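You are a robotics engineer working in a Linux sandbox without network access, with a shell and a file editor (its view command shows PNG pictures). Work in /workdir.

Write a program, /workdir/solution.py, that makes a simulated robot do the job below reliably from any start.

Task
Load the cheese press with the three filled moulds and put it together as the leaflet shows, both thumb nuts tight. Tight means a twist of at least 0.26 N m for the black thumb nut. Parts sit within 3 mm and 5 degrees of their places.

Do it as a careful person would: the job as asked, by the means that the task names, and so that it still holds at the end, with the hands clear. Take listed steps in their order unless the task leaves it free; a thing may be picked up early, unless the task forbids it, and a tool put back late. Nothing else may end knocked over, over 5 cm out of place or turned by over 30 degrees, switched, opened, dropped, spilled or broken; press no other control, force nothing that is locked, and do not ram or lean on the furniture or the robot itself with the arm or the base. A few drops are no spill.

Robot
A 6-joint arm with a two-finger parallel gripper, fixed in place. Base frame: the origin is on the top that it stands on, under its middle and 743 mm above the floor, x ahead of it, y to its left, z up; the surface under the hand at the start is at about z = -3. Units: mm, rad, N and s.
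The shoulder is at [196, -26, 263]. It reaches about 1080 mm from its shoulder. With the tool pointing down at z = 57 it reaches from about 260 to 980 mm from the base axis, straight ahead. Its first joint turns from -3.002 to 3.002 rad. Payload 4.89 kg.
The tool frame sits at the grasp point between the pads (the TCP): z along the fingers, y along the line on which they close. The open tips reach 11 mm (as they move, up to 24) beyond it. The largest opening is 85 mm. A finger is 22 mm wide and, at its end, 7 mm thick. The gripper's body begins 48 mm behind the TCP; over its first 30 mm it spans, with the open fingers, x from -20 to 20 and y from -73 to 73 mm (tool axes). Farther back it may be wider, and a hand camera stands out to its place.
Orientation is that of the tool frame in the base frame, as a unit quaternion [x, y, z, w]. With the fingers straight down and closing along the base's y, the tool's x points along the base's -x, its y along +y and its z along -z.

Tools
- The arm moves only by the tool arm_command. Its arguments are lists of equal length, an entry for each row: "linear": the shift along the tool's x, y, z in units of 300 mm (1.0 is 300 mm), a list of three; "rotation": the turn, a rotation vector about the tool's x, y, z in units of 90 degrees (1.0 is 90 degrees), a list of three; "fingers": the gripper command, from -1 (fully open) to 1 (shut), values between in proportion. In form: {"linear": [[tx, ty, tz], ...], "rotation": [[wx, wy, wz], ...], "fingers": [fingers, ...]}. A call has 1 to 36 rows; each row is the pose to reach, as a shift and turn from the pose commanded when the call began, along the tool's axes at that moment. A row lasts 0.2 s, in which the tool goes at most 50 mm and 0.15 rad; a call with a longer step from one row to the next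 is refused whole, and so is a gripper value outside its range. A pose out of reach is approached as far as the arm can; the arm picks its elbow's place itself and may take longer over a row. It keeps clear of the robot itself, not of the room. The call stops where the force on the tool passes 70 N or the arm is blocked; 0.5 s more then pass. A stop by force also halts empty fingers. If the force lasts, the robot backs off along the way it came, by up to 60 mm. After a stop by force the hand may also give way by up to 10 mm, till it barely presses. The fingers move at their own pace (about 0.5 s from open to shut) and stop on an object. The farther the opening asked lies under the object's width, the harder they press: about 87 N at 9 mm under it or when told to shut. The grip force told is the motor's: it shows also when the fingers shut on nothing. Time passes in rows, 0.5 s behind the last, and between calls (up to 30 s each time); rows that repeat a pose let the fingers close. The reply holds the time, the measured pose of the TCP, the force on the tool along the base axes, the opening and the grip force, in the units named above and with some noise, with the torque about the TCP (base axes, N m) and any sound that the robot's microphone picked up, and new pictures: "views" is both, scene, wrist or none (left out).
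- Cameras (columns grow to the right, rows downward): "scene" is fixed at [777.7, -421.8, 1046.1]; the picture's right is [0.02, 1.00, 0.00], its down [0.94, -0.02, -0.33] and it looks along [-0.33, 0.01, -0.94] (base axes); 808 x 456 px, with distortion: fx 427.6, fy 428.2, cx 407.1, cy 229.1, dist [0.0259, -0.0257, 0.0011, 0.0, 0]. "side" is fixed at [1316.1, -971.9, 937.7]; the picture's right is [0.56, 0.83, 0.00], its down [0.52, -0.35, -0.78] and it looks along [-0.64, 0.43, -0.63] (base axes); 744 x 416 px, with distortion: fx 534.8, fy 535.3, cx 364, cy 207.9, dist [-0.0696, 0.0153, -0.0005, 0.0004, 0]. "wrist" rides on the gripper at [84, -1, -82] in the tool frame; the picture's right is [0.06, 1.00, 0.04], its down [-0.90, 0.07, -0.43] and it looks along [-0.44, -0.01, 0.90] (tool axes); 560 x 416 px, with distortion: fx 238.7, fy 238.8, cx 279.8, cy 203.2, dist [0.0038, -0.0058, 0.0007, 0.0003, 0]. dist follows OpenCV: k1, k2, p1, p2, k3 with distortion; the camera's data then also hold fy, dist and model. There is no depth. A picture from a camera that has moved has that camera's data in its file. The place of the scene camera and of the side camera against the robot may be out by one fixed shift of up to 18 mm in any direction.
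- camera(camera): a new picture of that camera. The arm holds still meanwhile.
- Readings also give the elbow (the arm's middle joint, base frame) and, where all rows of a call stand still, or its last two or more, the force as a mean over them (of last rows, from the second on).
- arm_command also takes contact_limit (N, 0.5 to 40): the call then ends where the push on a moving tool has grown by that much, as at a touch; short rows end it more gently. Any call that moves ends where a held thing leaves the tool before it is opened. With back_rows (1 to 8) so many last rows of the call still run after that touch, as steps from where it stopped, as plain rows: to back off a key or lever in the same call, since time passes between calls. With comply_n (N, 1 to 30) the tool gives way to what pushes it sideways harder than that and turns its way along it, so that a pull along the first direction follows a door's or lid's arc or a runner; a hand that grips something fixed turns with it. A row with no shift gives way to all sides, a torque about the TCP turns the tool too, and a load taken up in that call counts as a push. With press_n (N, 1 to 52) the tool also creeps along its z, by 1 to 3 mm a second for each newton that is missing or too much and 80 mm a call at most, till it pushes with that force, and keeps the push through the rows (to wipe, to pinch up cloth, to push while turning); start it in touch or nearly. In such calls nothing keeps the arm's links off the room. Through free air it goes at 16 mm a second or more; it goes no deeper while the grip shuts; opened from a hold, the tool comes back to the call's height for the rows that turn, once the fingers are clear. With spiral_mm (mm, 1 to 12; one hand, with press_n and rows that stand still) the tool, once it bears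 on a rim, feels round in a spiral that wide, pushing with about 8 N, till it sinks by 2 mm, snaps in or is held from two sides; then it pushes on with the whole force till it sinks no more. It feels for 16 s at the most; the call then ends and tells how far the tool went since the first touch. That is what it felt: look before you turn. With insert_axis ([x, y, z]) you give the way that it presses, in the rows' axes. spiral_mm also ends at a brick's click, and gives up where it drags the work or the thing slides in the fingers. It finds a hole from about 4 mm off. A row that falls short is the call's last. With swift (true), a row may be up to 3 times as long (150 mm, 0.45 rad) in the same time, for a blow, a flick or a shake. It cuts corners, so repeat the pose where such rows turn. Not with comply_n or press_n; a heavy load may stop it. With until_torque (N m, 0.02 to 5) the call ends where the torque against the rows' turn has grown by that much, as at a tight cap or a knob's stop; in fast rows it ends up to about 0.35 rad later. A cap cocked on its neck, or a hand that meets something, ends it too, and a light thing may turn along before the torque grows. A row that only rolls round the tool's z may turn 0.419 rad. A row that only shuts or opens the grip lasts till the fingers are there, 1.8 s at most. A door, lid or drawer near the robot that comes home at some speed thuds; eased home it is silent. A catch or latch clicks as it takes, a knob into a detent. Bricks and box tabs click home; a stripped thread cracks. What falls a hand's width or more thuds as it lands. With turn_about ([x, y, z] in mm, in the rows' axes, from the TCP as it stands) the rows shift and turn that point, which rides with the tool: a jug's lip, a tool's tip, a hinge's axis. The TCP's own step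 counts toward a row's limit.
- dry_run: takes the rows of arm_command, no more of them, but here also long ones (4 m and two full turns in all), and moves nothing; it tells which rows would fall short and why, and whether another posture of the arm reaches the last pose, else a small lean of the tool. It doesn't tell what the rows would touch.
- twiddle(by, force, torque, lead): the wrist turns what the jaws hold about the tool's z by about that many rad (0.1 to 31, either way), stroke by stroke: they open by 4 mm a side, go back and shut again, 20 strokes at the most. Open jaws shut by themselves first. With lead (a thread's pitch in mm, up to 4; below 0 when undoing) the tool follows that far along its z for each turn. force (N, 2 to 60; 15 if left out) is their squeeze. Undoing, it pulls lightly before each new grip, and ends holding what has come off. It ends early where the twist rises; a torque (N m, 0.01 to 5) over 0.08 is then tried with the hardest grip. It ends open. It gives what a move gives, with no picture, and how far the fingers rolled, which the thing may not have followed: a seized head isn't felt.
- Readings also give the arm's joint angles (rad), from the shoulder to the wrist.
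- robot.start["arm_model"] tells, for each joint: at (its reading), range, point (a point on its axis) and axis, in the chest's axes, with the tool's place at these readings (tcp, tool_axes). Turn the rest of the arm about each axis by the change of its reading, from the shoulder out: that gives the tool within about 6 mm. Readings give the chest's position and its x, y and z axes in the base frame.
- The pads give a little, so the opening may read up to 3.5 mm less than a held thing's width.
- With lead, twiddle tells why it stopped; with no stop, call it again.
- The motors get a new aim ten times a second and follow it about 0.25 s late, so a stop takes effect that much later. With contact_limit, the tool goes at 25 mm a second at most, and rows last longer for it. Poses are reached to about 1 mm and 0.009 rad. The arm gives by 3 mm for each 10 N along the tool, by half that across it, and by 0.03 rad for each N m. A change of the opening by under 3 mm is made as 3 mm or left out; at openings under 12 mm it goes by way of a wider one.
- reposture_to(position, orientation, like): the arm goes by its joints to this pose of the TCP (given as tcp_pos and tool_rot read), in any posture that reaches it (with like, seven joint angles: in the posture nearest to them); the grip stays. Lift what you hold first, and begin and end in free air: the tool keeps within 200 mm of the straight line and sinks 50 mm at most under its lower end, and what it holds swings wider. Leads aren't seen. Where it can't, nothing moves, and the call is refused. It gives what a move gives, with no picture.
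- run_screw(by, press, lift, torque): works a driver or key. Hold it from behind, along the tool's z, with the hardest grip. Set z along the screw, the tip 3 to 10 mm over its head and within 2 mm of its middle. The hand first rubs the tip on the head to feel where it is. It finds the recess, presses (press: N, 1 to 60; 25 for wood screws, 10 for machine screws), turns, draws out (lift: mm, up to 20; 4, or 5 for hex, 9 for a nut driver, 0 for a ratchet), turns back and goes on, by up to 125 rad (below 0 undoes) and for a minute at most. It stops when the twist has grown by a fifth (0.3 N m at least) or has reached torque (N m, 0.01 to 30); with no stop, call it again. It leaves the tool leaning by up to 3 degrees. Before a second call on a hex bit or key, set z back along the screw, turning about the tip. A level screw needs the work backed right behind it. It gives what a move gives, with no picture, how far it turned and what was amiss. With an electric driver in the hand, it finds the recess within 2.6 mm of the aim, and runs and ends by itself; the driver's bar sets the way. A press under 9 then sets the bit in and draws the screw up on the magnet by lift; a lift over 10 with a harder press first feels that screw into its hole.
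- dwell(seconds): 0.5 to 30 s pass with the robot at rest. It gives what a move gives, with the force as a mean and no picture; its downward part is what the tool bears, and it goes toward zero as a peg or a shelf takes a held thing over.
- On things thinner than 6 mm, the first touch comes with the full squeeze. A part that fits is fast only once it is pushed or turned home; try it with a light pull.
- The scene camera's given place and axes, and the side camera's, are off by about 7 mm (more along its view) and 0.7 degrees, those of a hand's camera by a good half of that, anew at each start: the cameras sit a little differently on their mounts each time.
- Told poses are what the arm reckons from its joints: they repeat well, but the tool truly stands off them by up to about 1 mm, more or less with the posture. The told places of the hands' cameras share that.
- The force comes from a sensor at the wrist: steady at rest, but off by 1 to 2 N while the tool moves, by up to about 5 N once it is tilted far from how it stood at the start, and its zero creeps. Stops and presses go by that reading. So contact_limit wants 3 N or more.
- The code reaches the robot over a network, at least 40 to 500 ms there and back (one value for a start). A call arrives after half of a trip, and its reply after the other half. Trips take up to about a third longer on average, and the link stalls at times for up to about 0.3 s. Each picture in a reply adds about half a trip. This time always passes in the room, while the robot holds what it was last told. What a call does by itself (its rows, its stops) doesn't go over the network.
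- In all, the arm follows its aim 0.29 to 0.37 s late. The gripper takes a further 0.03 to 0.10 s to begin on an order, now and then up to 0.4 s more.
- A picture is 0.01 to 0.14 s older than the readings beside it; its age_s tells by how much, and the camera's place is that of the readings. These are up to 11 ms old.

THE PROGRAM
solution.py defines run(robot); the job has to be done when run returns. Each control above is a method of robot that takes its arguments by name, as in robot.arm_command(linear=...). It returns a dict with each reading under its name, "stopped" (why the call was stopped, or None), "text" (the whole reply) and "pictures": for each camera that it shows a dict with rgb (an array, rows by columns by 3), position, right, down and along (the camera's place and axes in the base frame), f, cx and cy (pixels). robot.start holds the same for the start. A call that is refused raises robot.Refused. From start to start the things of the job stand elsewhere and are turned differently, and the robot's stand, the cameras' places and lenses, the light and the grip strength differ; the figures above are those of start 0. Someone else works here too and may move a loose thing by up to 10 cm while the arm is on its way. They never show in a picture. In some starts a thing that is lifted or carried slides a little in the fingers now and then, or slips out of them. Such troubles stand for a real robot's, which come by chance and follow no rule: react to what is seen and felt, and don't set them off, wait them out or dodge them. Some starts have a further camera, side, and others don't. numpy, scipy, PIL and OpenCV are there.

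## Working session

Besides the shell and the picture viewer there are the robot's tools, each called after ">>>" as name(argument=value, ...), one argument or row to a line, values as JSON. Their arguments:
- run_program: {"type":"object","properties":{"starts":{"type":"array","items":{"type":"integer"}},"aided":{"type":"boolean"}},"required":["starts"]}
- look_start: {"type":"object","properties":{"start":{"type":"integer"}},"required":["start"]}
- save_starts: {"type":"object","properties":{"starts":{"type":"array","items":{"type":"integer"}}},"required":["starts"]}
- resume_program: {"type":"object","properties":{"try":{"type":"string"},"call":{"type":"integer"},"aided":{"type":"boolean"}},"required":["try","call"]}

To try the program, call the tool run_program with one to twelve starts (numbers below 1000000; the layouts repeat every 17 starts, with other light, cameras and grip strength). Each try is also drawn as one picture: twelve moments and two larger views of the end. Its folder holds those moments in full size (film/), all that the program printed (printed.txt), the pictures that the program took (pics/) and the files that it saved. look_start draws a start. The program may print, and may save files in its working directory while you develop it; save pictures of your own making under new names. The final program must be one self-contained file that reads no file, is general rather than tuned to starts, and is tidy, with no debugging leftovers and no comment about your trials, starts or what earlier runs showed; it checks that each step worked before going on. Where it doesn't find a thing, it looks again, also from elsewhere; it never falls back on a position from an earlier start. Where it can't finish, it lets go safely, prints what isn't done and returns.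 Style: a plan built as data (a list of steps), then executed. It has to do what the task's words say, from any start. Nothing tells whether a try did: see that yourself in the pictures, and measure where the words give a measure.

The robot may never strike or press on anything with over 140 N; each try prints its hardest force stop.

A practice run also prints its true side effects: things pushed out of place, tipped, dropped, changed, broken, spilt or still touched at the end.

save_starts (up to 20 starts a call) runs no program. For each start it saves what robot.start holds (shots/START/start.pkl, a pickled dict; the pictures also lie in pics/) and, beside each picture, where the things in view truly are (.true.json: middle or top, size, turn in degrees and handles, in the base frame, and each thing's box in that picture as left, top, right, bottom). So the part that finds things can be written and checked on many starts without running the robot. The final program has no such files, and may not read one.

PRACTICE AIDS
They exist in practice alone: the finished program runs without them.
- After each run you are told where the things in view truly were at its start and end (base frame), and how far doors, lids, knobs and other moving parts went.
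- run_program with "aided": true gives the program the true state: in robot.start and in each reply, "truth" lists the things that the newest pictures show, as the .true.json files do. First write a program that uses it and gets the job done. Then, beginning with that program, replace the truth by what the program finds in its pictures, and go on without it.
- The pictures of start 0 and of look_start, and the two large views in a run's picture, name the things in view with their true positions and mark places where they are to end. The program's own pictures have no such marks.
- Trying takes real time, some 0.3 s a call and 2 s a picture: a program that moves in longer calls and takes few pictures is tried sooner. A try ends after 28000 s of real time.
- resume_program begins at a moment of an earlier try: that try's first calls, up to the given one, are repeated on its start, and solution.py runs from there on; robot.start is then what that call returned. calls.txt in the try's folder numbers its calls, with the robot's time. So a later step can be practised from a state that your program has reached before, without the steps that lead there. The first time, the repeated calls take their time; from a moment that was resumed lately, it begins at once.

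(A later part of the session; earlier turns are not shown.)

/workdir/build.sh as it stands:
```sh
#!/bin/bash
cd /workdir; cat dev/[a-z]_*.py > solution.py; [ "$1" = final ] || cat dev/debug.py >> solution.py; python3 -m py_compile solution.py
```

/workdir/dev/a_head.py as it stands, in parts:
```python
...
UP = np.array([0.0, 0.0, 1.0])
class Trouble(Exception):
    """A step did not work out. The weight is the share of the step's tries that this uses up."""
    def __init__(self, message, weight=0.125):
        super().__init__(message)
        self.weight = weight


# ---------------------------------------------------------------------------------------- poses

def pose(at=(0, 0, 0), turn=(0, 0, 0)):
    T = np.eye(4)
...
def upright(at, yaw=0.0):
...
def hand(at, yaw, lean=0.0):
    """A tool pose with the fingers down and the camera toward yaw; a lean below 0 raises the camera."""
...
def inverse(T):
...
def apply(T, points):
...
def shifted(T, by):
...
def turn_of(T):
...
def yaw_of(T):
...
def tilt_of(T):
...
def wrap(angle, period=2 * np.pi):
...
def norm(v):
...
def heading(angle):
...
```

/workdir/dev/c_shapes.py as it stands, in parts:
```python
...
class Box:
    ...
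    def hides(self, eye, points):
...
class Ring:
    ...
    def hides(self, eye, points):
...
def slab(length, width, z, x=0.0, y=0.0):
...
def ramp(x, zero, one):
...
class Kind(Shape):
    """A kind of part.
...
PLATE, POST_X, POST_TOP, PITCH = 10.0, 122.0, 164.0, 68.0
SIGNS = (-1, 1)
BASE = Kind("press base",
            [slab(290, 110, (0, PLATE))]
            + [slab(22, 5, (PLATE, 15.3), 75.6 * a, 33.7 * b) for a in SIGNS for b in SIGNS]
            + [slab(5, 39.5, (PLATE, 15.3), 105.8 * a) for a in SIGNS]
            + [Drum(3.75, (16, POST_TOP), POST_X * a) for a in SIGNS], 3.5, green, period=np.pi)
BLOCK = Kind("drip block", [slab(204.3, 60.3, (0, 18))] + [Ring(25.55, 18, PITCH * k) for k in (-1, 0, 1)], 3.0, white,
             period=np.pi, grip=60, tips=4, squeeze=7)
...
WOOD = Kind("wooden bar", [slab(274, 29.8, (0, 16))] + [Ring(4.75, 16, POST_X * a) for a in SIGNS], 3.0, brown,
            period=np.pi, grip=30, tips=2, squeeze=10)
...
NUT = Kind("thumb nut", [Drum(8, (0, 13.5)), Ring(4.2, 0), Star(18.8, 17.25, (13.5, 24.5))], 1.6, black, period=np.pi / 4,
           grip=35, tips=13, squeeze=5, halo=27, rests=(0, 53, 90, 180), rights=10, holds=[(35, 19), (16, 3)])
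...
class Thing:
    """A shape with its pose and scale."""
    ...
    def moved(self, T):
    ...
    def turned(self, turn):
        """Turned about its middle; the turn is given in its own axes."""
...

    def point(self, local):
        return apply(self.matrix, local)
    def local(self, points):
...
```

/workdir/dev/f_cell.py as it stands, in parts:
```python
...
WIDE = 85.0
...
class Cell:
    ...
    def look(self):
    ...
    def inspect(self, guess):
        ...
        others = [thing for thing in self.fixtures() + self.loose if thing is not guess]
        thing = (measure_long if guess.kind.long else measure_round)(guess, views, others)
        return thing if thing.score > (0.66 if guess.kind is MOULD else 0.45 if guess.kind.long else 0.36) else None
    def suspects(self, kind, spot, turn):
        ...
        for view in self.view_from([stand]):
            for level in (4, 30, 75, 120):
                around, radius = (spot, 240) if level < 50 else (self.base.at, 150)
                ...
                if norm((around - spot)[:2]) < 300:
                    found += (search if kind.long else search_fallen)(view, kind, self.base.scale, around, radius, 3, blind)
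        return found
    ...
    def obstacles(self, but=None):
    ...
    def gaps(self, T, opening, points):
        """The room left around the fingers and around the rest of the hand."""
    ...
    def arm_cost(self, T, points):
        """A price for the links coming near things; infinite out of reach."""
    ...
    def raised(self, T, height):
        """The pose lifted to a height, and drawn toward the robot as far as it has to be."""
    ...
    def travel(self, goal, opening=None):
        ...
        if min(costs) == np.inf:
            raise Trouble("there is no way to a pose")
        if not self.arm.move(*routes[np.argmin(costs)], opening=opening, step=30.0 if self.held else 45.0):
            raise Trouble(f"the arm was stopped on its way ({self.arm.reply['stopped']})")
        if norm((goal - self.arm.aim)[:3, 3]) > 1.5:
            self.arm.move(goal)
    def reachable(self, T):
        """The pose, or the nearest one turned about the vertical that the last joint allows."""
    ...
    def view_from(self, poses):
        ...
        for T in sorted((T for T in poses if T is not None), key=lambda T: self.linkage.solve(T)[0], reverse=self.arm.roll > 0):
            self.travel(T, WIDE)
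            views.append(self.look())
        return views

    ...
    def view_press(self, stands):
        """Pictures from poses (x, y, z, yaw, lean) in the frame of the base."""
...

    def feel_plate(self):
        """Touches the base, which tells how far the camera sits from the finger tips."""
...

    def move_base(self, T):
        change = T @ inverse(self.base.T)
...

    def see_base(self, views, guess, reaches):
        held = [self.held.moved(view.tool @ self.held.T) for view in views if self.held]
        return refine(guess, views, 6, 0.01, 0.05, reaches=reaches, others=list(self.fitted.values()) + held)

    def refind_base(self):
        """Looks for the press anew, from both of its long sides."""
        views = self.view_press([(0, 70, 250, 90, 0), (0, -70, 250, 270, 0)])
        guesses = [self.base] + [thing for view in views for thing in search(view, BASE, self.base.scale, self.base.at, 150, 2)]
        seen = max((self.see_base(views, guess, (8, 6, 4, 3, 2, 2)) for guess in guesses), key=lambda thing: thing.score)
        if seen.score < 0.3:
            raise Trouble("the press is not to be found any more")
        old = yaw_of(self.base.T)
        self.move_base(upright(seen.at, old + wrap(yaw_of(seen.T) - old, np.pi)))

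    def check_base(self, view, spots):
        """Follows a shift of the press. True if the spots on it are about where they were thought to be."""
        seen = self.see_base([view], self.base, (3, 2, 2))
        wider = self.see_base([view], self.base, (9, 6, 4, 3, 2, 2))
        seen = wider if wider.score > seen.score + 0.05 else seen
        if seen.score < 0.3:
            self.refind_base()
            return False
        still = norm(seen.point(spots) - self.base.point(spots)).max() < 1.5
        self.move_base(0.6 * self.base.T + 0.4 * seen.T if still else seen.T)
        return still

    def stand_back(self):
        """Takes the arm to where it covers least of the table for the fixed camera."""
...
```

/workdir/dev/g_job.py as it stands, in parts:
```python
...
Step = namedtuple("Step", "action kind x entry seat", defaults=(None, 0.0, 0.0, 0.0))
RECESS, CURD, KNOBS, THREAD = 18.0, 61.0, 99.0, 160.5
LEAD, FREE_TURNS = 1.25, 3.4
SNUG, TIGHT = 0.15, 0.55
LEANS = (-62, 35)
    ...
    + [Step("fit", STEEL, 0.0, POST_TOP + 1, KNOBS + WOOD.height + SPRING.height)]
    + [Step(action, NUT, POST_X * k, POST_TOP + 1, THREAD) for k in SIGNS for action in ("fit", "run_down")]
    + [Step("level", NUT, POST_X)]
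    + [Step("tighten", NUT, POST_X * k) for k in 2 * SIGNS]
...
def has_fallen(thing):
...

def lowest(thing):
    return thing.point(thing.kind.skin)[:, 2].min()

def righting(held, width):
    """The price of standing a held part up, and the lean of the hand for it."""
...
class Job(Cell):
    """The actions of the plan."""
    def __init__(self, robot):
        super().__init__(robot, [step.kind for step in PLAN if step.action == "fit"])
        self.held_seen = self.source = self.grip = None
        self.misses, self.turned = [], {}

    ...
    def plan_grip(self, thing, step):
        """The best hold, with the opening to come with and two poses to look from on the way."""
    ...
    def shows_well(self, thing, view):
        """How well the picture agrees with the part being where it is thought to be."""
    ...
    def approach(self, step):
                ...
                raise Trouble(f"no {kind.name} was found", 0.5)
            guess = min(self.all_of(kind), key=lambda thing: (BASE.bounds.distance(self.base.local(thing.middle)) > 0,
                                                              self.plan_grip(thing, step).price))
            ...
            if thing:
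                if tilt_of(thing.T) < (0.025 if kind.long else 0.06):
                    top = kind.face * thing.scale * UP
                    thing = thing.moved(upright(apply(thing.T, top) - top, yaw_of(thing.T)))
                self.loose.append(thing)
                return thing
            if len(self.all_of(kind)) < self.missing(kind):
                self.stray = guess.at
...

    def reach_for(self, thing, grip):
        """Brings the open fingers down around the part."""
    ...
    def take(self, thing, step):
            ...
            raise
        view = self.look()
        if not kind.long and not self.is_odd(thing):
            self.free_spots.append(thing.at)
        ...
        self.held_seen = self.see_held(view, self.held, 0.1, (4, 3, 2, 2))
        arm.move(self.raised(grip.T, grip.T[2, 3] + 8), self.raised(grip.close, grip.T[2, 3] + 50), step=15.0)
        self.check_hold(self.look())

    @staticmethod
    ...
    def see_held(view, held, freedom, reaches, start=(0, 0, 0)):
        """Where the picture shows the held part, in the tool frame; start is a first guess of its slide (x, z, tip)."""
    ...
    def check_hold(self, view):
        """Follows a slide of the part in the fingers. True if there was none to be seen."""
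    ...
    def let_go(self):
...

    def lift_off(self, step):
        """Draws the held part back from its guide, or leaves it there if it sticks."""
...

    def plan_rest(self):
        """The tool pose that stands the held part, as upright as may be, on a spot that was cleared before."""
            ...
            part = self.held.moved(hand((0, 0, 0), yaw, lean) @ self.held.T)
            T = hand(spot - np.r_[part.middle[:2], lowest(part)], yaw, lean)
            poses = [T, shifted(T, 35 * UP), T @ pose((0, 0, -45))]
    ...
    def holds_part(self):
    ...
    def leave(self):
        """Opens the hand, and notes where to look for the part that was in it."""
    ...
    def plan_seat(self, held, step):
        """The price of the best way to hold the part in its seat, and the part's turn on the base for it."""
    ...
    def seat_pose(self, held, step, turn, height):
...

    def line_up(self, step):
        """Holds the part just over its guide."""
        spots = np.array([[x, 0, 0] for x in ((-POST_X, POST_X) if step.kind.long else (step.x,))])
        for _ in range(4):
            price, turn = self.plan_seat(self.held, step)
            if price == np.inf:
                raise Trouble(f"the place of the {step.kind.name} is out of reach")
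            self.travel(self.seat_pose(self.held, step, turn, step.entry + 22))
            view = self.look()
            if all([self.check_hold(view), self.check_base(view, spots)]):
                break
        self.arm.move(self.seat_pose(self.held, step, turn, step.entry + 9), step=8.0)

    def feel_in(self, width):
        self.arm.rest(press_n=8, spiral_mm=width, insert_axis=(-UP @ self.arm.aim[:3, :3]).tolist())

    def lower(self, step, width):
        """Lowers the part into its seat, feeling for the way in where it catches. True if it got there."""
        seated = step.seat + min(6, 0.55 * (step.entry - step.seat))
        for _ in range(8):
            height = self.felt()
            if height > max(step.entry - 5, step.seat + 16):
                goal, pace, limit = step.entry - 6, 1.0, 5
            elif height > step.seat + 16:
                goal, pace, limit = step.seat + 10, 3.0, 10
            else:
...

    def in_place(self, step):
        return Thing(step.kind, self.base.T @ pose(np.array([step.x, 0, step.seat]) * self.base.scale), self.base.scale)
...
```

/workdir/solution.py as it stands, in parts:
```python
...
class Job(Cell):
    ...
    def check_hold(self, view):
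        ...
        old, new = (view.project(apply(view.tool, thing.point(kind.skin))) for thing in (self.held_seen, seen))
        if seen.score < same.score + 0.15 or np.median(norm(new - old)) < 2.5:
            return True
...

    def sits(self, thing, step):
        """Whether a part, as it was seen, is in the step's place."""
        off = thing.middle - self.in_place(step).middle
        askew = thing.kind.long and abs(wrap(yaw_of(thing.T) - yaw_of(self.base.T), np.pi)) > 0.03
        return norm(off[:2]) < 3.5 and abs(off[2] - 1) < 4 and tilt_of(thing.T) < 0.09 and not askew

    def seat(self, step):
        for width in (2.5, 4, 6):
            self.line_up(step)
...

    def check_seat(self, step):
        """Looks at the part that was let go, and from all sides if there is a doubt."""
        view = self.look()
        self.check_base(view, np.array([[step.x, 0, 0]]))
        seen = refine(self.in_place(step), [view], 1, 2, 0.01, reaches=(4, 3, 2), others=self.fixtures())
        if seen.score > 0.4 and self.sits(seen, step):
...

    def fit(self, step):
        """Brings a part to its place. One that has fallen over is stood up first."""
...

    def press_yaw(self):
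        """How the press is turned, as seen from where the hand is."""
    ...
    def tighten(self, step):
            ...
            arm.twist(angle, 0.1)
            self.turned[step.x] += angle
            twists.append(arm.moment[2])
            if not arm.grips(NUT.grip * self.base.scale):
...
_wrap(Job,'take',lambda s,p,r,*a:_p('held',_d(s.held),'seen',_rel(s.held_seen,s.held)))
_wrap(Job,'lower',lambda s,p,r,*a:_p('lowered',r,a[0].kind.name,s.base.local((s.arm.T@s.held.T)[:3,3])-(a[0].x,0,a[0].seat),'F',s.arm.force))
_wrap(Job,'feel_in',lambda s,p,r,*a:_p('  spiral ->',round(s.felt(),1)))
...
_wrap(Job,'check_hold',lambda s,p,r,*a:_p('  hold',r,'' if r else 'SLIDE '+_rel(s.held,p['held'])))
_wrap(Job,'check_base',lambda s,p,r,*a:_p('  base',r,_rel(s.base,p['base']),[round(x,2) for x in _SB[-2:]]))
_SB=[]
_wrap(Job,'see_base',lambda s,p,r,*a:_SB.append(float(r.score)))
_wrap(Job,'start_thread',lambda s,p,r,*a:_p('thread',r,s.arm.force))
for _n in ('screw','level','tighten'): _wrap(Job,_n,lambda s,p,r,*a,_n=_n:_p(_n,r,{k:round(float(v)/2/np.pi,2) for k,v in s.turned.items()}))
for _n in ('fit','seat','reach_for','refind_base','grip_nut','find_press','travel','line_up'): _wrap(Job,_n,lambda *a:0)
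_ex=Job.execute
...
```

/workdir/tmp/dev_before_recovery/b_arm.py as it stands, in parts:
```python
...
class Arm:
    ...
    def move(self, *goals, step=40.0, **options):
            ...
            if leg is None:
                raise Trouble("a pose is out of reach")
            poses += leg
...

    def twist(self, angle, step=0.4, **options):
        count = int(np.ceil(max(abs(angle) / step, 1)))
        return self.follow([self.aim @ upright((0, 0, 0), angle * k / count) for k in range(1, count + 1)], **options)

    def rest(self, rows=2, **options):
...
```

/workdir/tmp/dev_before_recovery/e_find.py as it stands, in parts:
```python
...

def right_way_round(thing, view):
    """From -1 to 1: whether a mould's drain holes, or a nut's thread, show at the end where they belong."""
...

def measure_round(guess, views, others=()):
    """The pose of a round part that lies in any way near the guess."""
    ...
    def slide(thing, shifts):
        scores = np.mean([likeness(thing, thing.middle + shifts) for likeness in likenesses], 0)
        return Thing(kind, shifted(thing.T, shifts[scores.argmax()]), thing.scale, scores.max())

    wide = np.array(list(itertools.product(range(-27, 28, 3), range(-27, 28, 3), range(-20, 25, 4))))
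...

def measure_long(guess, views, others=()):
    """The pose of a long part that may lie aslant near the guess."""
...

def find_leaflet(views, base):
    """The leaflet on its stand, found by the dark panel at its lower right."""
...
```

```bash
cd /workdir && cat > tmp/holdtest.py <<'E'
exec(open('dev/load.py').read())
np.set_printoptions(precision=2,suppress=True,linewidth=200)
for run in sys.argv[2:]:
    L=pickle.load(open(run+'/log.pkl','rb')); prev=None; ref=None
    for r in L:
        if r['tool'] is None: continue
        if r['held'] and unpack(r['held']).kind in eval(sys.argv[1]):
            h=unpack(r['held']); v=log_view(r)
            if not prev['held']: ref=Job.see_held(log_view(prev),h,0.1,(4,3,2,2))
            same=Job.see_held(v,ref,0.3,(2,2))
            starts = [(0, 0, 0), (0, 4, 0), (0, 9, 0), (4, 0, 0), (-4, 0, 0), (0, 2, 0.1), (0, 2, -0.1)]
            seen=best_of(Job.see_held(v,ref,1,(6,4,3,2,2),s) for s in starts)
            old,new=(v.project(apply(v.tool,t.point(h.kind.skin))) for t in (ref,seen))
            w=h.moved(r['tool']@h.T); t=min((t for t in r['truth'] or [] if kind_of(t['name']) is h.kind),key=lambda t:norm(w.middle-t['centre']),default={})
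            f=lambda s:f"{(s.middle-ref.middle).round(1)} {np.degrees(turn_of(s.T@inverse(ref.T)))[1]:.1f} {s.score:.2f}"
            print(run[5:],r['n'],h.kind.name[:6],'ref %.2f'%ref.score,'same',f(same),'seen',f(seen),'px %.1f'%np.median(norm(new-old)),'true tilt',t.get('tilt'))
        prev=r
E
python3 tmp/holdtest.py "[BLOCK]" runs/019_start{6,11,4,5}; python3 tmp/holdtest.py "[WOOD,STEEL]" runs/019_start{3,4,5,6,7,10,11}
```

```text
019_start6 37 drip b ref 0.81 same [-0.   0.   0.1] -0.0 0.82 seen [-0.   0.1  0.1] -0.1 0.83 px 0.4 true tilt 0
019_start6 39 drip b ref 0.81 same [ 0.1 -0.1  0.7] -1.5 0.57 seen [-0.   0.2  1.1] -2.4 0.83 px 2.1 true tilt 3
019_start11 37 drip b ref 0.60 same [-0.1 -0.3 -0. ] -0.2 0.81 seen [-0.1 -0.4  0. ] -0.2 0.84 px 1.1 true tilt 0
019_start11 62 drip b ref 0.44 same [-0.4 -0.5  0.6] -0.4 0.82 seen [-0.4 -0.6  0.7] -0.4 0.83 px 1.2 true tilt 1
019_start11 64 drip b ref 0.44 same [-0.9 -0.   0.2] 0.2 0.25 seen [-0.7 -0.6  3. ] -2.6 0.85 px 3.1 true tilt 2
019_start11 66 drip b ref 0.44 same [-0.6 -0.  -0. ] 0.4 0.26 seen [-0.7 -0.6  3.1] -2.6 0.83 px 3.1 true tilt 0
019_start4 38 drip b ref 0.79 same [ 0.  -0.2 -0.1] -0.0 0.84 seen [ 0.  -0.2 -0.1] -0.0 0.84 px 0.5 true tilt 0
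019_start4 40 drip b ref 0.79 same [ 0.  -0.2 -0.2] 0.1 0.84 seen [ 0.  -0.3 -0.2] 0.1 0.85 px 0.6 true tilt 0
019_start5 37 drip b ref 0.76 same [-0.  -0.2 -0.1] 0.1 0.84 seen [-0.  -0.2 -0.1] 0.1 0.85 px 0.4 true tilt 0
019_start5 39 drip b ref 0.76 same [-0.1 -0.2 -0.1] 0.2 0.82 seen [-0.1 -0.2 -0. ] 0.2 0.83 px 0.5 true tilt 0
019_start3 277 wooden ref 0.28 same [-0.  -0.2  0.9] -0.2 0.75 seen [-4.  -0.1  1.4] 0.0 0.81 px 5.0 true tilt 0
019_start3 302 wooden ref 0.46 same [-0.  -0.1  0.3] -0.0 0.76 seen [-4.  -0.1  0.6] 0.1 0.80 px 6.0 true tilt 0
019_start3 304 wooden ref 0.46 same [-0.  -0.   0.4] -0.1 0.78 seen [-4.  -0.1  0.6] 0.1 0.80 px 6.0 true tilt 0
019_start3 395 steel  ref 0.63 same [-0.  -0.1  1.2] -0.4 0.74 seen [-0.   0.5  7.2] 0.5 0.83 px 11.1 true tilt 0
019_start3 397 steel  ref 0.63 same [-0.   0.   0.4] -0.3 0.76 seen [0.  0.8 5.6] 0.1 0.82 px 8.7 true tilt 0
019_start4 251 wooden ref 0.57 same [-0.2 -0.2  0. ] 0.0 0.77 seen [-0.3 -0.3  1. ] 0.7 0.78 px 1.1 true tilt 0
019_start4 253 wooden ref 0.57 same [ 0.2 -0.1  0.4] -0.3 0.58 seen [ 0.5 -0.2  0.2] -0.8 0.60 px 1.1 true tilt 0
019_start4 255 wooden ref 0.57 same [ 0.2 -0.1  0.3] -0.3 0.59 seen [-0.2 -0.3  1.2] 0.2 0.57 px 1.5 true tilt 0
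019_start4 376 steel  ref 0.50 same [ 0.3 -0.1  0.9] -0.3 0.78 seen [ 0.5 -0.   1.4] -0.3 0.79 px 1.9 true tilt 0
019_start4 378 steel  ref 0.50 same [-0.4 -0.1  0.2] -0.2 0.55 seen [ 0.3 -0.5 -3.1] -3.1 0.60 px 4.6 true tilt 0
019_start5 315 wooden ref 0.65 same [-0.  -0.   0.7] -0.1 0.77 seen [ 0.  -0.1  2.4] 0.9 0.79 px 2.3 true tilt 0
019_start5 340 wooden ref 0.64 same [ 0.  -0.   0.1] 0.1 0.88 seen [ 4.  -0.1  0.4] 0.3 0.89 px 5.3 true tilt 0
019_start5 342 wooden ref 0.64 same [-0.  -0.   0.4] 0.0 0.83 seen [ 4.  -0.1  1. ] 0.4 0.85 px 5.8 true tilt 0
019_start5 479 steel  ref 0.80 same [-0.  0. -0.] -0.0 0.19 seen [ 2.9 -1.4 11.1] -0.3 0.43 px 14.0 true tilt 0
019_start5 503 steel  ref 0.72 same [-0.  -0.2  0.2] -0.0 0.69 seen [ 0.4 -0.1  8. ] 1.0 0.74 px 9.0 true tilt 0
019_start5 505 steel  ref 0.72 same [ 0.  -0.  -0.3] 0.1 0.63 seen [ 4.  -0.  -0.2] -0.1 0.64 px 4.6 true tilt 0
019_start6 265 wooden ref 0.53 same [-0.   0.2  0.3] -0.1 0.89 seen [-4.   0.1  0.7] 0.2 0.90 px 5.2 true tilt 0
019_start6 267 wooden ref 0.53 same [-0.   0.2  0.3] -0.0 0.74 seen [-0.   0.2  1.1] 0.7 0.76 px 1.5 true tilt 0
019_start6 385 steel  ref 0.63 same [-0.  -0.   0.3] -0.0 0.75 seen [-0.  -0.4  6.7] 1.1 0.95 px 8.3 true tilt 0
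019_start6 387 steel  ref 0.63 same [-0.   0.   0.8] -0.2 0.78 seen [0.  0.  2.7] 0.6 0.82 px 3.4 true tilt 0
019_start7 275 wooden ref 0.79 same [-0.2  0.1 -0.2] 0.1 0.89 seen [-1.1  0.1  0.3] 0.6 0.91 px 1.7 true tilt 0
019_start7 300 wooden ref 0.55 same [-0.4 -0.  -0.3] 0.2 0.93 seen [ 4.  -0.  -0.3] 0.3 0.94 px 6.1 true tilt 2
019_start7 302 wooden ref 0.55 same [ 0.2 -0.2  0.6] -0.2 0.75 seen [ 4.  -0.6 -2.8] -0.7 0.84 px 4.1 true tilt 1
019_start7 490 steel  ref 0.81 same [ 0.2 -0.1  0.6] -0.1 0.81 seen [1.7 0.1 5. ] 0.2 0.93 px 8.3 true tilt 0
019_start7 520 steel  ref 0.72 same [ 0.4 -0.   1.1] -0.4 0.80 seen [2.  0.1 7.9] 0.7 0.91 px 11.3 true tilt 0
019_start7 522 steel  ref 0.72 same [ 0.2 -0.1  0.6] -0.3 0.76 seen [1.1 0.1 7.9] 0.7 0.80 px 10.0 true tilt 4
019_start7 555 steel  ref 0.74 same [-0.4 -0.1  0.2] -0.3 0.64 seen [2.3 0.5 3.2] -4.2 0.76 px 6.1 true tilt 0
019_start7 557 steel  ref 0.74 same [-0.4 -0.1  0.5] -0.3 0.81 seen [ 4.  -0.1  0.7] -0.3 0.83 px 7.2 true tilt 6
019_start10 279 wooden ref 0.68 same [-0.1 -0.1 -0.4] 0.2 0.92 seen [ 4.  -0.1 -0.6] 0.2 0.93 px 5.7 true tilt 0
019_start10 281 wooden ref 0.68 same [ 0.1 -0.1  0.2] -0.1 0.85 seen [ 0.1 -0.2 -0. ] -0.3 0.86 px 0.6 true tilt 0
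019_start10 488 steel  ref 0.78 same [ 0.9 -0.1  1.3] -0.5 0.77 seen [2.3 0.2 5.1] -1.6 0.91 px 7.5 true tilt 0
019_start10 513 steel  ref 0.62 same [ 0.4 -0.1  1.3] -0.5 0.77 seen [ 2.  -0.6  8.4] 1.9 0.85 px 13.0 true tilt 0
019_start10 515 steel  ref 0.62 same [ 0.1 -0.1  0.6] -0.2 0.68 seen [ 0.9 -0.5  8. ] 2.4 0.80 px 10.8 true tilt 0
019_start11 258 wooden ref 0.18 same [-0.  -0.3 -0.4] -0.0 0.86 seen [-0.  -0.6  0.4] 0.5 0.92 px 1.4 true tilt 0
019_start11 260 wooden ref 0.18 same [-0.  -0.4 -0.2] -0.1 0.66 seen [ 0.  -0.7  0.4] -0.3 0.82 px 1.3 true tilt 0
019_start11 378 steel  ref 0.52 same [-0.  -0.3  1.5] -0.5 0.78 seen [ 4.  -0.5  2.6] -0.3 0.87 px 9.1 true tilt 0
019_start11 380 steel  ref 0.52 same [-0.  -0.   0.3] -0.0 0.59 seen [-0.1 -0.6 -0.3] -0.6 0.84 px 1.9 true tilt 0
```

```bash
cd /workdir && cp -r dev tmp/dev_before_020 && cat > tmp/e1.py <<'E'
exec(open('tmp/ed.py').read())
sub(A,'''        self.weight = weight
''','''        self.weight = weight


class OutOfReach(Trouble):
    """The arm cannot get to a pose."""
''')
sub(B,'raise Trouble("a pose is out of reach")','raise OutOfReach("a pose is out of reach")')
sub(B,'''    def twist(self, angle, step=0.4, **options):
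        count = int(np.ceil(max(abs(angle) / step, 1)))
        return self.follow([self.aim @ upright((0, 0, 0), angle * k / count) for k in range(1, count + 1)], **options)
''','''    def twist(self, angle, step=0.4, advance=0.0, **options):
        shares = np.linspace(0, 1, 2 + int(abs(angle) / step))[1:]
        return self.follow([self.aim @ upright((0, 0, share * advance), share * angle) for share in shares], **options)
''')
sub(C,'''    def point(self, local):''','''    def settled(self):
        """Without a tilt that is within the error of measuring it."""
        yaw, pitch, roll = Rotation.from_matrix(self.T[:3, :3]).as_euler("ZYX")
        if self.kind.long:
            spare = wrap(roll, np.pi / 2)
            pitch, roll = pitch * (abs(pitch) > 0.025), roll - spare * (abs(spare) < 0.2)
        elif tilt_of(self.T) < 0.06:
            pitch = roll = 0.0
        top = self.kind.face * self.scale * UP
        return self.moved(pose(apply(self.T, top), Rotation.from_euler("ZYX", (yaw, pitch, roll)).as_rotvec()) @ pose(-top))

    def lowest(self):
        return self.point(self.kind.skin)[:, 2].min()

    def point(self, local):''')

# finding
sub(E,'''def right_way_round(''','''def search_long(view, kind, scale, *where):
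    """Like search, but also for a bar that stands on its edge."""
    found = search(view, kind, scale, *where)
    if kind is not BLOCK:
        on_edge = Kind(kind.name, [slab(kind.length, kind.height, (0, kind.width))], kind.spacing, kind.colour, period=np.pi)
        roll = pose(np.array([0, kind.height, kind.width]) / 2 * scale, (np.pi / 2, 0, 0))
        found += [Thing(kind, thing.T @ roll, scale, thing.score) for thing in search(view, on_edge, scale, *where)]
    return found


def right_way_round(''')
sub(E,'def measure_round(guess, views, others=()):','def measure_round(guess, views, others, floor):')
sub(E,'''for likeness in likenesses], 0)
''','''for likeness in likenesses], 0)
        scores *= ramp(thing.lowest() + shifts[:, 2] - floor, -10, -4)
''')
between(E,'def measure_long(','def find_leaflet','''def measure_long(guess, views, others, floor):
    """The pose of a long part that may lie aslant near the guess."""
    kind = guess.kind
    tints = [kind.colour(*view.tones()).astype(np.float32) for view in views]

    def weighed(thing):
        spine = thing.middle + np.linspace(-0.45, 0.45, 25)[:, None] * kind.length * thing.matrix[:3, 0]
        shares = []
        for view, tint in zip(views, tints):
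            seen = view.shows(spine) & ~np.any([other.hides(view.T[:3, 3], spine) for other in others], 0)
            shares.append(view.sample(view.project(spine), tint)[seen].sum() / max(seen.sum(), 10))
        thing.score *= ramp(max(shares), 0, 0.7) * ramp(thing.lowest() - floor, -10, -4)
        return thing

    rolls = (0, -0.5, 0.5) if kind is WOOD else (0,)
    starts = [guess.moved(shifted(guess.T, rise * UP)).turned(pitch * np.cross(UP, guess.T[:3, 0]) @ guess.T[:3, :3])
              .turned((roll, 0, 0)) for rise in (0, -10, 10) for pitch in (0, -0.1, 0.1) for roll in rolls]
    best = best_of(weighed(refine(start, views, 8, 8, 0.1, 0.12, (12, 9, 6, 4, 3, 2), others)) for start in starts)
    starts = [best.moved(best.T @ pose((slide, 0, 0))).turned((roll, 0, 0)) for slide in (0, -8, 8) for roll in (0, -0.2, 0.2)]
    return best_of(weighed(refine(start, views, 6, 3, 0.05, 0.12, others=others)) for start in starts)


''')

# cell
sub(F,'(guess, views, others)','(guess, views, others, self.base.at[2])')
sub(F,'for level in (4, 30, 75, 120):','for level in (4, 30, 75, 120, 155):')
sub(F,'(search if kind.long else search_fallen)','(search_long if kind.long else search_fallen)')
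sub(F,'''            raise Trouble("there is no way to a pose")
        if not self.arm.move(*routes[np.argmin(costs)], opening=opening, step=30.0 if self.held else 45.0):
            raise Trouble(f"the arm was stopped on its way ({self.arm.reply['stopped']})")
''','''            raise OutOfReach("there is no way to a pose")
        if not self.arm.move(*routes[np.argmin(costs)], opening=opening, step=30.0 if self.held else 45.0):
            reason = self.arm.reply["stopped"]
            raise Trouble(f"the arm was stopped on its way ({reason})") if reason else OutOfReach("the arm fell short of a pose")
''')
sub(F,'''            self.travel(T, WIDE)
            views.append(self.look())
''','''            with contextlib.suppress(OutOfReach):
                self.travel(T, WIDE)
                views.append(self.look())
''')
between(F,'    def feel_plate','    def move_base','''    def feel_top(self, at):
        """Touches a spot on the press from above, and gives its true height."""
        stands = [self.reachable(hand(at + 42 * UP, yaw_of(self.base.T) + sign * np.pi / 2)) for sign in SIGNS]
        stands, points = [T for T in stands if T is not None], self.obstacles()
        if not stands:
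            raise OutOfReach("a spot on the press is out of reach")
        self.travel(min(stands, key=lambda T: abs(self.linkage.solve(T)[0] - self.arm.roll) - self.gaps(T, 14, points)[1]), 14)
        if self.arm.shift(-33 * UP, step=1.0, contact_limit=4):
            raise Trouble("the fingers did not meet the press")
        height = self.arm.T[2, 3] - finger_reach(self.arm.opening)
        self.arm.shift(25 * UP)
        return height

    def feel_plate(self):
        """Touches the base, which tells how far the camera sits from the finger tips."""
        self.plate = self.feel_top(self.base.point(PLATE * UP))
        rise = (self.plate - self.base.point(PLATE * UP)[2]) * UP
        camera = self.arm.T @ self.mounts[0]
        self.mount_error = pose(rise @ camera[:3, :3]) @ self.mount_error

''')
between(F,'    def see_base','    def stand_back','''    def see_base(self, views, guess, reaches):
        held = [self.held.moved(view.tool @ self.held.T) for view in views if self.held]
        return refine(guess, views, 6, 0.01, 0.05, reaches=reaches, others=list(self.fitted.values()) + held)

    def refind_base(self):
        """Looks for the press anew, from all sides. True if it has not moved."""
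        views = self.view_press([(*70 * heading(np.radians(yaw))[:2], 250, yaw, 0) for yaw in (0, 90, 180, 270)])
        guesses = [self.base] + [thing for view in views for thing in search(view, BASE, self.base.scale, self.base.at, 150)]
        seen = best_of(self.see_base(views, guess, (8, 6, 4, 3, 2, 2)) for guess in guesses if views)
        if not seen or seen.score < 0.3:
            raise Trouble("the press is not to be found any more")
        old = yaw_of(self.base.T)
        seen = seen.moved(upright(seen.at, old + wrap(yaw_of(seen.T) - old, np.pi)))
        still = norm(seen.point(POSTS) - self.base.point(POSTS)).max() < 0.8
        if not still:
            self.move_base(seen.T)
        return still

    def check_base(self, view, spots):
        """Follows a shift of the press. True if the spots on it are where they were thought to be."""
        seen = self.see_base([view], self.base, (3, 2, 2))
        wider = self.see_base([view], self.base, (9, 6, 4, 3, 2, 2))
        seen = wider if wider.score > seen.score + 0.05 else seen
        return (seen.score > 0.3 and norm(seen.point(spots) - self.base.point(spots)).max() < 2.2) or self.refind_base()

''')
sub(C,'SIGNS = (-1, 1)\n','SIGNS = (-1, 1)\nPOSTS = [(POST_X * a, 0, 0) for a in SIGNS]\n')

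# job
sub(G,'''18.0, 61.0, 99.0, 160.5
LEAD, FREE_TURNS = 1.25, 3.4
''','''18.0, 62.5, 100.5, 160.5
LEAD = 1.25 / (2 * np.pi)
''')
sub(G,'''    + [Step(action, NUT, POST_X * k, POST_TOP + 1, THREAD) for k in SIGNS for action in ("fit", "run_down")]
''','''    + [Step("feel_stack")]
    + [Step("mount", NUT, POST_X * k, POST_TOP + 1, THREAD) for k in SIGNS]
''')
between(G,'def lowest(','def righting(','')
s=open(G).read(); s=s.replace('lowest(thing)','thing.lowest()').replace('lowest(part)','part.lowest()'); open(G,'w').write(s)
sub(G,'''self.source = self.grip = None
        self.misses, self.turned = [], {}''','''self.source = self.grip = self.stack_top = None
        self.misses = []''')
sub(G,'''                if tilt_of(thing.T) < (0.025 if kind.long else 0.06):
                    top = kind.face * thing.scale * UP
                    thing = thing.moved(upright(apply(thing.T, top) - top, yaw_of(thing.T)))
                self.loose.append(thing)
                return thing
''','''                self.loose.append(thing.settled())
                return self.loose[-1]
''')
sub(G,'self.base.local(thing.middle)) > 0,','self.base.local(thing.middle)) > 15,')
between(G,'    def reach_for','        view = self.look()\n        if not kind.long','''    def check_there(self, thing):
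        if not self.misses and self.shows_well(thing, self.look()) < (0.1 if has_fallen(thing) else 0.22):
            raise Trouble(f"the {thing.kind.name} has moved")

    def reach_for(self, thing, grip):
        """Brings the open fingers down around the part."""
        arm = self.arm
        arm.move(grip.T @ pose((0, 0, -grip.depth - 16)), step=12.0, opening=grip.opening)
        self.check_there(thing)
        if not arm.move(grip.T, step=3.0, contact_limit=6):
            if (inverse(arm.T) @ grip.T)[2, 3] > grip.slack:
                raise Trouble(f"the fingers met something beside the {thing.kind.name}")
            arm.shift(-(finger_reach(grip.width) - finger_reach(arm.opening) + 0.3) * arm.T[:3, 2])
        self.check_there(thing)

    def take(self, thing, step):
        kind, arm = thing.kind, self.arm
        grip = self.plan_grip(thing, step)
        if norm(turn_of(inverse(arm.T) @ grip.close)) > 0.1 or norm((arm.T - grip.close)[:3, 3]) > 25:
            self.travel(grip.close)
        try:
            self.reach_for(thing, grip)
            arm.rest(opening=grip.width - kind.squeeze)
            if not arm.grips(grip.width):
                raise Trouble(f"the fingers did not close on the {kind.name}")
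        except Trouble:
            self.misses.append(grip.T)
            arm.rest(opening=grip.opening)
            arm.move(grip.close, step=15.0)
            raise
''')
sub(G,'''        arm.move(self.raised(grip.T, grip.T[2, 3] + 8), self.raised(grip.close, grip.T[2, 3] + 50), step=15.0)
        self.check_hold(self.look())
''','''        if not arm.move(self.raised(arm.aim, arm.aim[2, 3] + 16), step=4.0, contact_limit=14):
            self.misses.append(grip.T)
            self.leave()
            raise Trouble(f"the {kind.name} did not come up")
        arm.move(self.raised(grip.close, grip.T[2, 3] + 50), step=15.0)
        self.check_hold(self.look())

    def topple(self, bar):
        """Pushes over a bar that stands on its edge."""
        points = self.obstacles(but=bar)
        top = bar.middle + (bar.kind.width / 2 * bar.scale - 6 + finger_reach(50)) * UP
        ways = [(hand(top, yaw_of(bar.T) + turn), 40 * sign * bar.T[:3, 2]) for turn in (0, np.pi) for sign in SIGNS]
        T, push = max(ways, key=lambda way: min(self.gaps(shifted(*way), 50, points)) - self.arm_cost(way[0], points))
        self.travel(shifted(T, 30 * UP), 50)
        self.loose.remove(bar)
        self.stray = bar.middle
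        if self.arm.move(T, step=3.0, contact_limit=6):
            self.arm.shift(push, step=3.0, contact_limit=8)
        self.let_go()
''')
between(G,'    def lift_off','    def plan_rest','')
between(G,'    def line_up','    def in_place','''    def line_up(self, step):
        """Brings the part over its guide, and gives the tool's pose for just above it."""
        for _ in range(4):
            price, turn = self.plan_seat(self.held, step)
            if price == np.inf:
                raise Trouble(f"the place of the {step.kind.name} is out of reach")
            self.travel(self.seat_pose(self.held, step, turn, step.entry + 22))
            view = self.look()
            if self.check_hold(view) and self.check_base(view, POSTS if step.kind.long else [(step.x, 0, 0)]):
                break
        return self.seat_pose(self.held, step, turn, step.entry + 9)

    def sink(self, step):
        """Lowers the held part until it bears on something, and gives its height over its seat."""
        for goal, pace, limit in ((step.entry - 6, 1.0, 5), (step.seat + 10, 3.0, 10), (step.seat - 10, 1.0, 6)):
            way = goal - self.felt()
            if (goal < step.seat or (goal >= step.seat + 10 and way < -6)) and not self.arm.shift(way * self.base.scale * UP, step=pace, contact_limit=limit):
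                break
        if step.kind is not NUT and step.seat + 1.5 < self.felt() < max(step.entry - 3, step.seat + 7) and self.holds_part():
            self.arm.rest(8, press_n=10, insert_axis=(-UP @ self.arm.aim[:3, :3]).tolist())
        if not self.holds_part():
            raise Trouble(f"the {step.kind.name} has left the fingers")
        return self.felt() - step.seat

''')
E
echo
```

```text
(no output)
```

```bash
cd /workdir && cat >> tmp/e1.py <<'E'
between(G,'    def sink','    def in_place','''    def sink(self, step):
        """Lowers the held part until it bears on something, and gives its height over its seat."""
        legs = [(step.entry - 6, 1.0, 5), (step.seat + 10, 3.0, 10)] if step.entry > step.seat + 22 else []
        for goal, pace, limit in legs + [(step.seat - 10, 1.0, 5)]:
            if not self.arm.shift((goal - self.felt()) * self.base.scale * UP, step=pace, contact_limit=limit):
                break
        if step.kind is not NUT and self.holds_part() and step.seat + 1.2 < self.felt() < max(step.entry - 6, step.seat + 7):
            self.arm.rest(16, press_n=10, insert_axis=(-UP @ self.arm.aim[:3, :3]).tolist())
        if not self.holds_part():
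            raise Trouble(f"the {step.kind.name} has left the fingers")
        return self.felt() - step.seat

    def seat(self, step):
        """Sets the part on its guide, further and further off the middle, until it goes in."""
        arm, depth = self.arm, step.entry - step.seat
        for spacing, count in ((0.6, 6), (0.7, 12), (1.0, 16)):
            over = self.line_up(step)
            for k in range(count):
                arm.move(shifted(over, spacing * np.sqrt(k) * heading(2.4 * k)), step=8.0)
                height = self.sink(step)
                if height > -7 and (self.start_thread() if step.kind is NUT else height < np.clip(depth - 4.3, 1.2, 7)):
                    return
                if not arm.shift((over - arm.aim)[2, 3] * UP, step=3.0, contact_limit=12 + np.clip(arm.force[2], 0, 15)):
                    self.leave()
                    raise Trouble(f"the {step.kind.name} sticks on its way in")
                if height < depth - 8:
                    break
            self.refind_base()
        raise Trouble(f"the {step.kind.name} does not go into its place", 0.25)

''')
between(G,'    def sits','    def check_seat','''    def sits(self, thing, step):
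        """Whether a part, as it was seen, is in the step's place; a nut may be anywhere on its thread."""
        off = thing.middle - self.in_place(step).middle
        if thing.kind.long and (abs(wrap(yaw_of(thing.T) - yaw_of(self.base.T), np.pi)) > 0.04 or tilt_of(thing.settled().T) > 0.04):
            return False
        return norm(off[:2]) < 5 and (-12 if thing.kind is NUT else -4.5) < off[2] < 4 and tilt_of(thing.settled().T) < 0.1

''')
sub(G,'self.check_base(view, np.array([[step.x, 0, 0]]))\n        seen','self.check_base(view, [(step.x, 0, 0)])\n        seen')
between(G,'    def fit(','    def press_yaw','''    def bring(self, step):
        """Brings a part to its place, and tells where it was let go. One that has fallen over is set right first."""
        for _ in range(6):
            thing = self.approach(step)
            if self.sits(thing, step) and step.kind is not BLOCK:
                self.loose.remove(thing)
                return thing
            if step.kind.long and abs(thing.T[2, 2]) < 0.4:
                self.topple(thing)
                continue
            self.take(thing, step)
            if has_fallen(thing):
                self.set_down()
                continue
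            self.seat(step)
            thing, self.held = self.held.moved(self.arm.T @ self.held.T), None
            if step.kind is not NUT:
                self.let_go()
                self.check_seat(step)
            return thing
        raise Trouble(f"the {step.kind.name} does not stay upright")

    def fit(self, step):
        self.bring(step)
        self.fitted[step.kind, step.x] = self.in_place(step)

    # The thumb nuts

    def feel_stack(self):
        """Touches the steel bar, which the nuts have to come down to."""
        top = self.fitted[STEEL, 0].point(STEEL.height * UP)
        self.stack_top = self.feel_top(top)
        if abs(self.stack_top - top[2]) > 6:
            raise Trouble("the parts do not stack up to their height", 0.5)

    def start_thread(self):
        """Turns the nut onto its post. True if it then withstands a light pull."""
        arm = self.arm
        axis = (arm.T @ self.held.T)[:3, 3]
        turns = np.linspace(0, min(self.linkage.roll_limit - 0.3 - arm.roll, 5.0), 37)[1:]
        arm.follow([upright(axis - (0.8 + LEAD * turn) * UP, -turn) @ pose(-axis) @ arm.aim for turn in turns], until_torque=0.3)
        arm.shift(0.4 * (np.clip(arm.force[2], 0, 15) + 7) * UP, step=1.0)
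        arm.rest()
        holds = arm.force[2] < -3.5
        if holds:
            arm.shift(-2.5 * UP)
        return holds

    def move_nut(self, step, by):
        nut = self.fitted[NUT, step.x]
        self.fitted[NUT, step.x] = nut.moved(shifted(nut.T, by))

    def follow_nut(self, step):
        """The closed fingers tell where the nut is along the line on which they close."""
        across = self.arm.T[:3, 1] * (1, 1, 0)
        self.move_nut(step, across * (across @ (self.arm.T[:3, 3] - self.fitted[NUT, step.x].at)))

    def grip_nut(self, step, squeeze=6):
        """Takes a nut on its post anew, with the wrist wound back."""
        arm, width = self.arm, NUT.grip * self.base.scale

        def wound():
            T = hand(self.fitted[NUT, step.x].point((NUT.tips - 2) * UP) + finger_reach(width) * UP, 0)
            return T @ upright((0, 0, 0), 0.15 - self.linkage.roll_limit - self.linkage.solve(T, 0)[0])

        if norm((wound() - arm.T)[:3, 3]) > 20:
            if arm.grips(width):
                self.let_go()
            for _ in range(3):
                self.travel(shifted(wound(), 45 * UP), width + 12)
                if self.check_base(self.look(), [(step.x, 0, 0)]):
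                    break
            if not arm.move(wound(), step=5.0, contact_limit=8):
                self.let_go()
                self.refind_base()
                raise Trouble("the fingers do not get around a thumb nut")
        else:
            arm.rest(1, opening=width + 12)
            back = 0.15 - self.linkage.roll_limit - arm.roll
            arm.move(wound() @ upright((0, 0, 0), -back))
            arm.twist(back)
        arm.rest(1, opening=width - squeeze)
        if not arm.grips(width):
            raise Trouble("the fingers did not close on a thumb nut")
        self.follow_nut(step)

    def screw(self, step, angle, pace):
        """Turns a nut on by the angle, in strokes. False if it came to bear before."""
        arm = self.arm
        while angle > 0.3:
            self.grip_nut(step)
            before = arm.roll
            stroke = min(angle, self.linkage.roll_limit - 0.1 - before)
            free = arm.twist(stroke, pace, 1.5 * LEAD * stroke, until_torque=SNUG)
            self.move_nut(step, -LEAD * (arm.roll - before) * UP)
            self.follow_nut(step)
            if not free:
                return False
            angle -= stroke
        return True

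    def run_down(self, step):
        """Runs a nut down to just over the steel bar: one nut alone would tip the bars."""
        for spare in (3.5, 1, 1, 1, 1):
            self.screw(step, (self.fitted[NUT, step.x].at[2] - self.stack_top - spare) / LEAD, 0.4)
            self.let_go()
            top = self.fitted[NUT, step.x].point(NUT.height * UP)
            self.move_nut(step, (self.feel_top(top) - top[2]) * UP)
            if self.fitted[NUT, step.x].at[2] < self.stack_top + 1.8:
                return
        raise Trouble("a thumb nut does not run down its post", 0.5)

    def mount(self, step):
        """Starts a nut on its post and runs it down."""
        nut, place = self.bring(step), self.in_place(step)
        self.fitted[NUT, step.x] = place.moved(upright(np.r_[nut.at[:2], min(nut.at[2], place.at[2])]))
        try:
            self.run_down(step)
        except Trouble:
            self.stray = self.fitted.pop((NUT, step.x)).at
            raise

    def level(self, step):
        """Turns the nuts in alternation until one bears, so that the bars stay level."""
        if all(self.screw(step._replace(x=step.x * (-1) ** k), 4.5 if k else 2.2, 0.15) for k in range(12)):
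            raise Trouble("the thumb nuts do not come to bear", 0.5)

''')
sub(G,'            self.turned[step.x] += angle\n','')

# debug
sub(D,"_wrap(Job,'lower',lambda s,p,r,*a:_p('lowered',r,","_wrap(Job,'sink',lambda s,p,r,*a:_p('lowered',round(r,1),")
sub(D,"for _n in ('screw','level','tighten'): _wrap(Job,_n,lambda s,p,r,*a,_n=_n:_p(_n,r,{k:round(float(v)/2/np.pi,2) for k,v in s.turned.items()}))",
"""for _n in ('screw','run_down','level','tighten'): _wrap(Job,_n,lambda s,p,r,*a,_n=_n:_p(_n,r,{k[1]:round(float(v.at[2]-s.stack_top),2) for k,v in s.fitted.items() if k[0] is NUT}))
_wrap(Job,'feel_top',lambda s,p,r,*a:_p('felt top',round(r,2),'off',round(r-a[0][2],2)))
_wrap(Job,'topple',lambda s,p,r,*a:_p('toppled'))
_wrap(Job,'refind_base',lambda s,p,r,*a:_p('refind',_sys._getframe(2).f_code.co_name,r,_rel(max(_SS[-5:],key=lambda t:t.score),p['base'])))""")
sub(D,"_SB=[]\n_wrap(Job,'see_base',lambda s,p,r,*a:_SB.append(float(r.score)))","_SB=[]; _SS=[]\n_wrap(Job,'see_base',lambda s,p,r,*a:(_SB.append(float(r.score)),_SS.append(r)))")
sub(D,"_p('  base',r,_rel(s.base,p['base'])","_p('  base',r,_rel(_SS[-2],p['base'])")
sub(D,"'refind_base','grip_nut'","'mount','grip_nut'")
sub(G,'np.median(norm(new - old)) < 2.5','np.percentile(norm(new - old), 80) < 2.5')
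E
python3 tmp/e1.py && ./build.sh && python3 -m pyflakes solution.py 2>&1 | head; grep -n "finger_reach" dev/d_see.py | head -3
```

```text
python3.13: No module named pyflakes
7:    tip = finger_reach(opening)
15:def finger_reach(opening):
```

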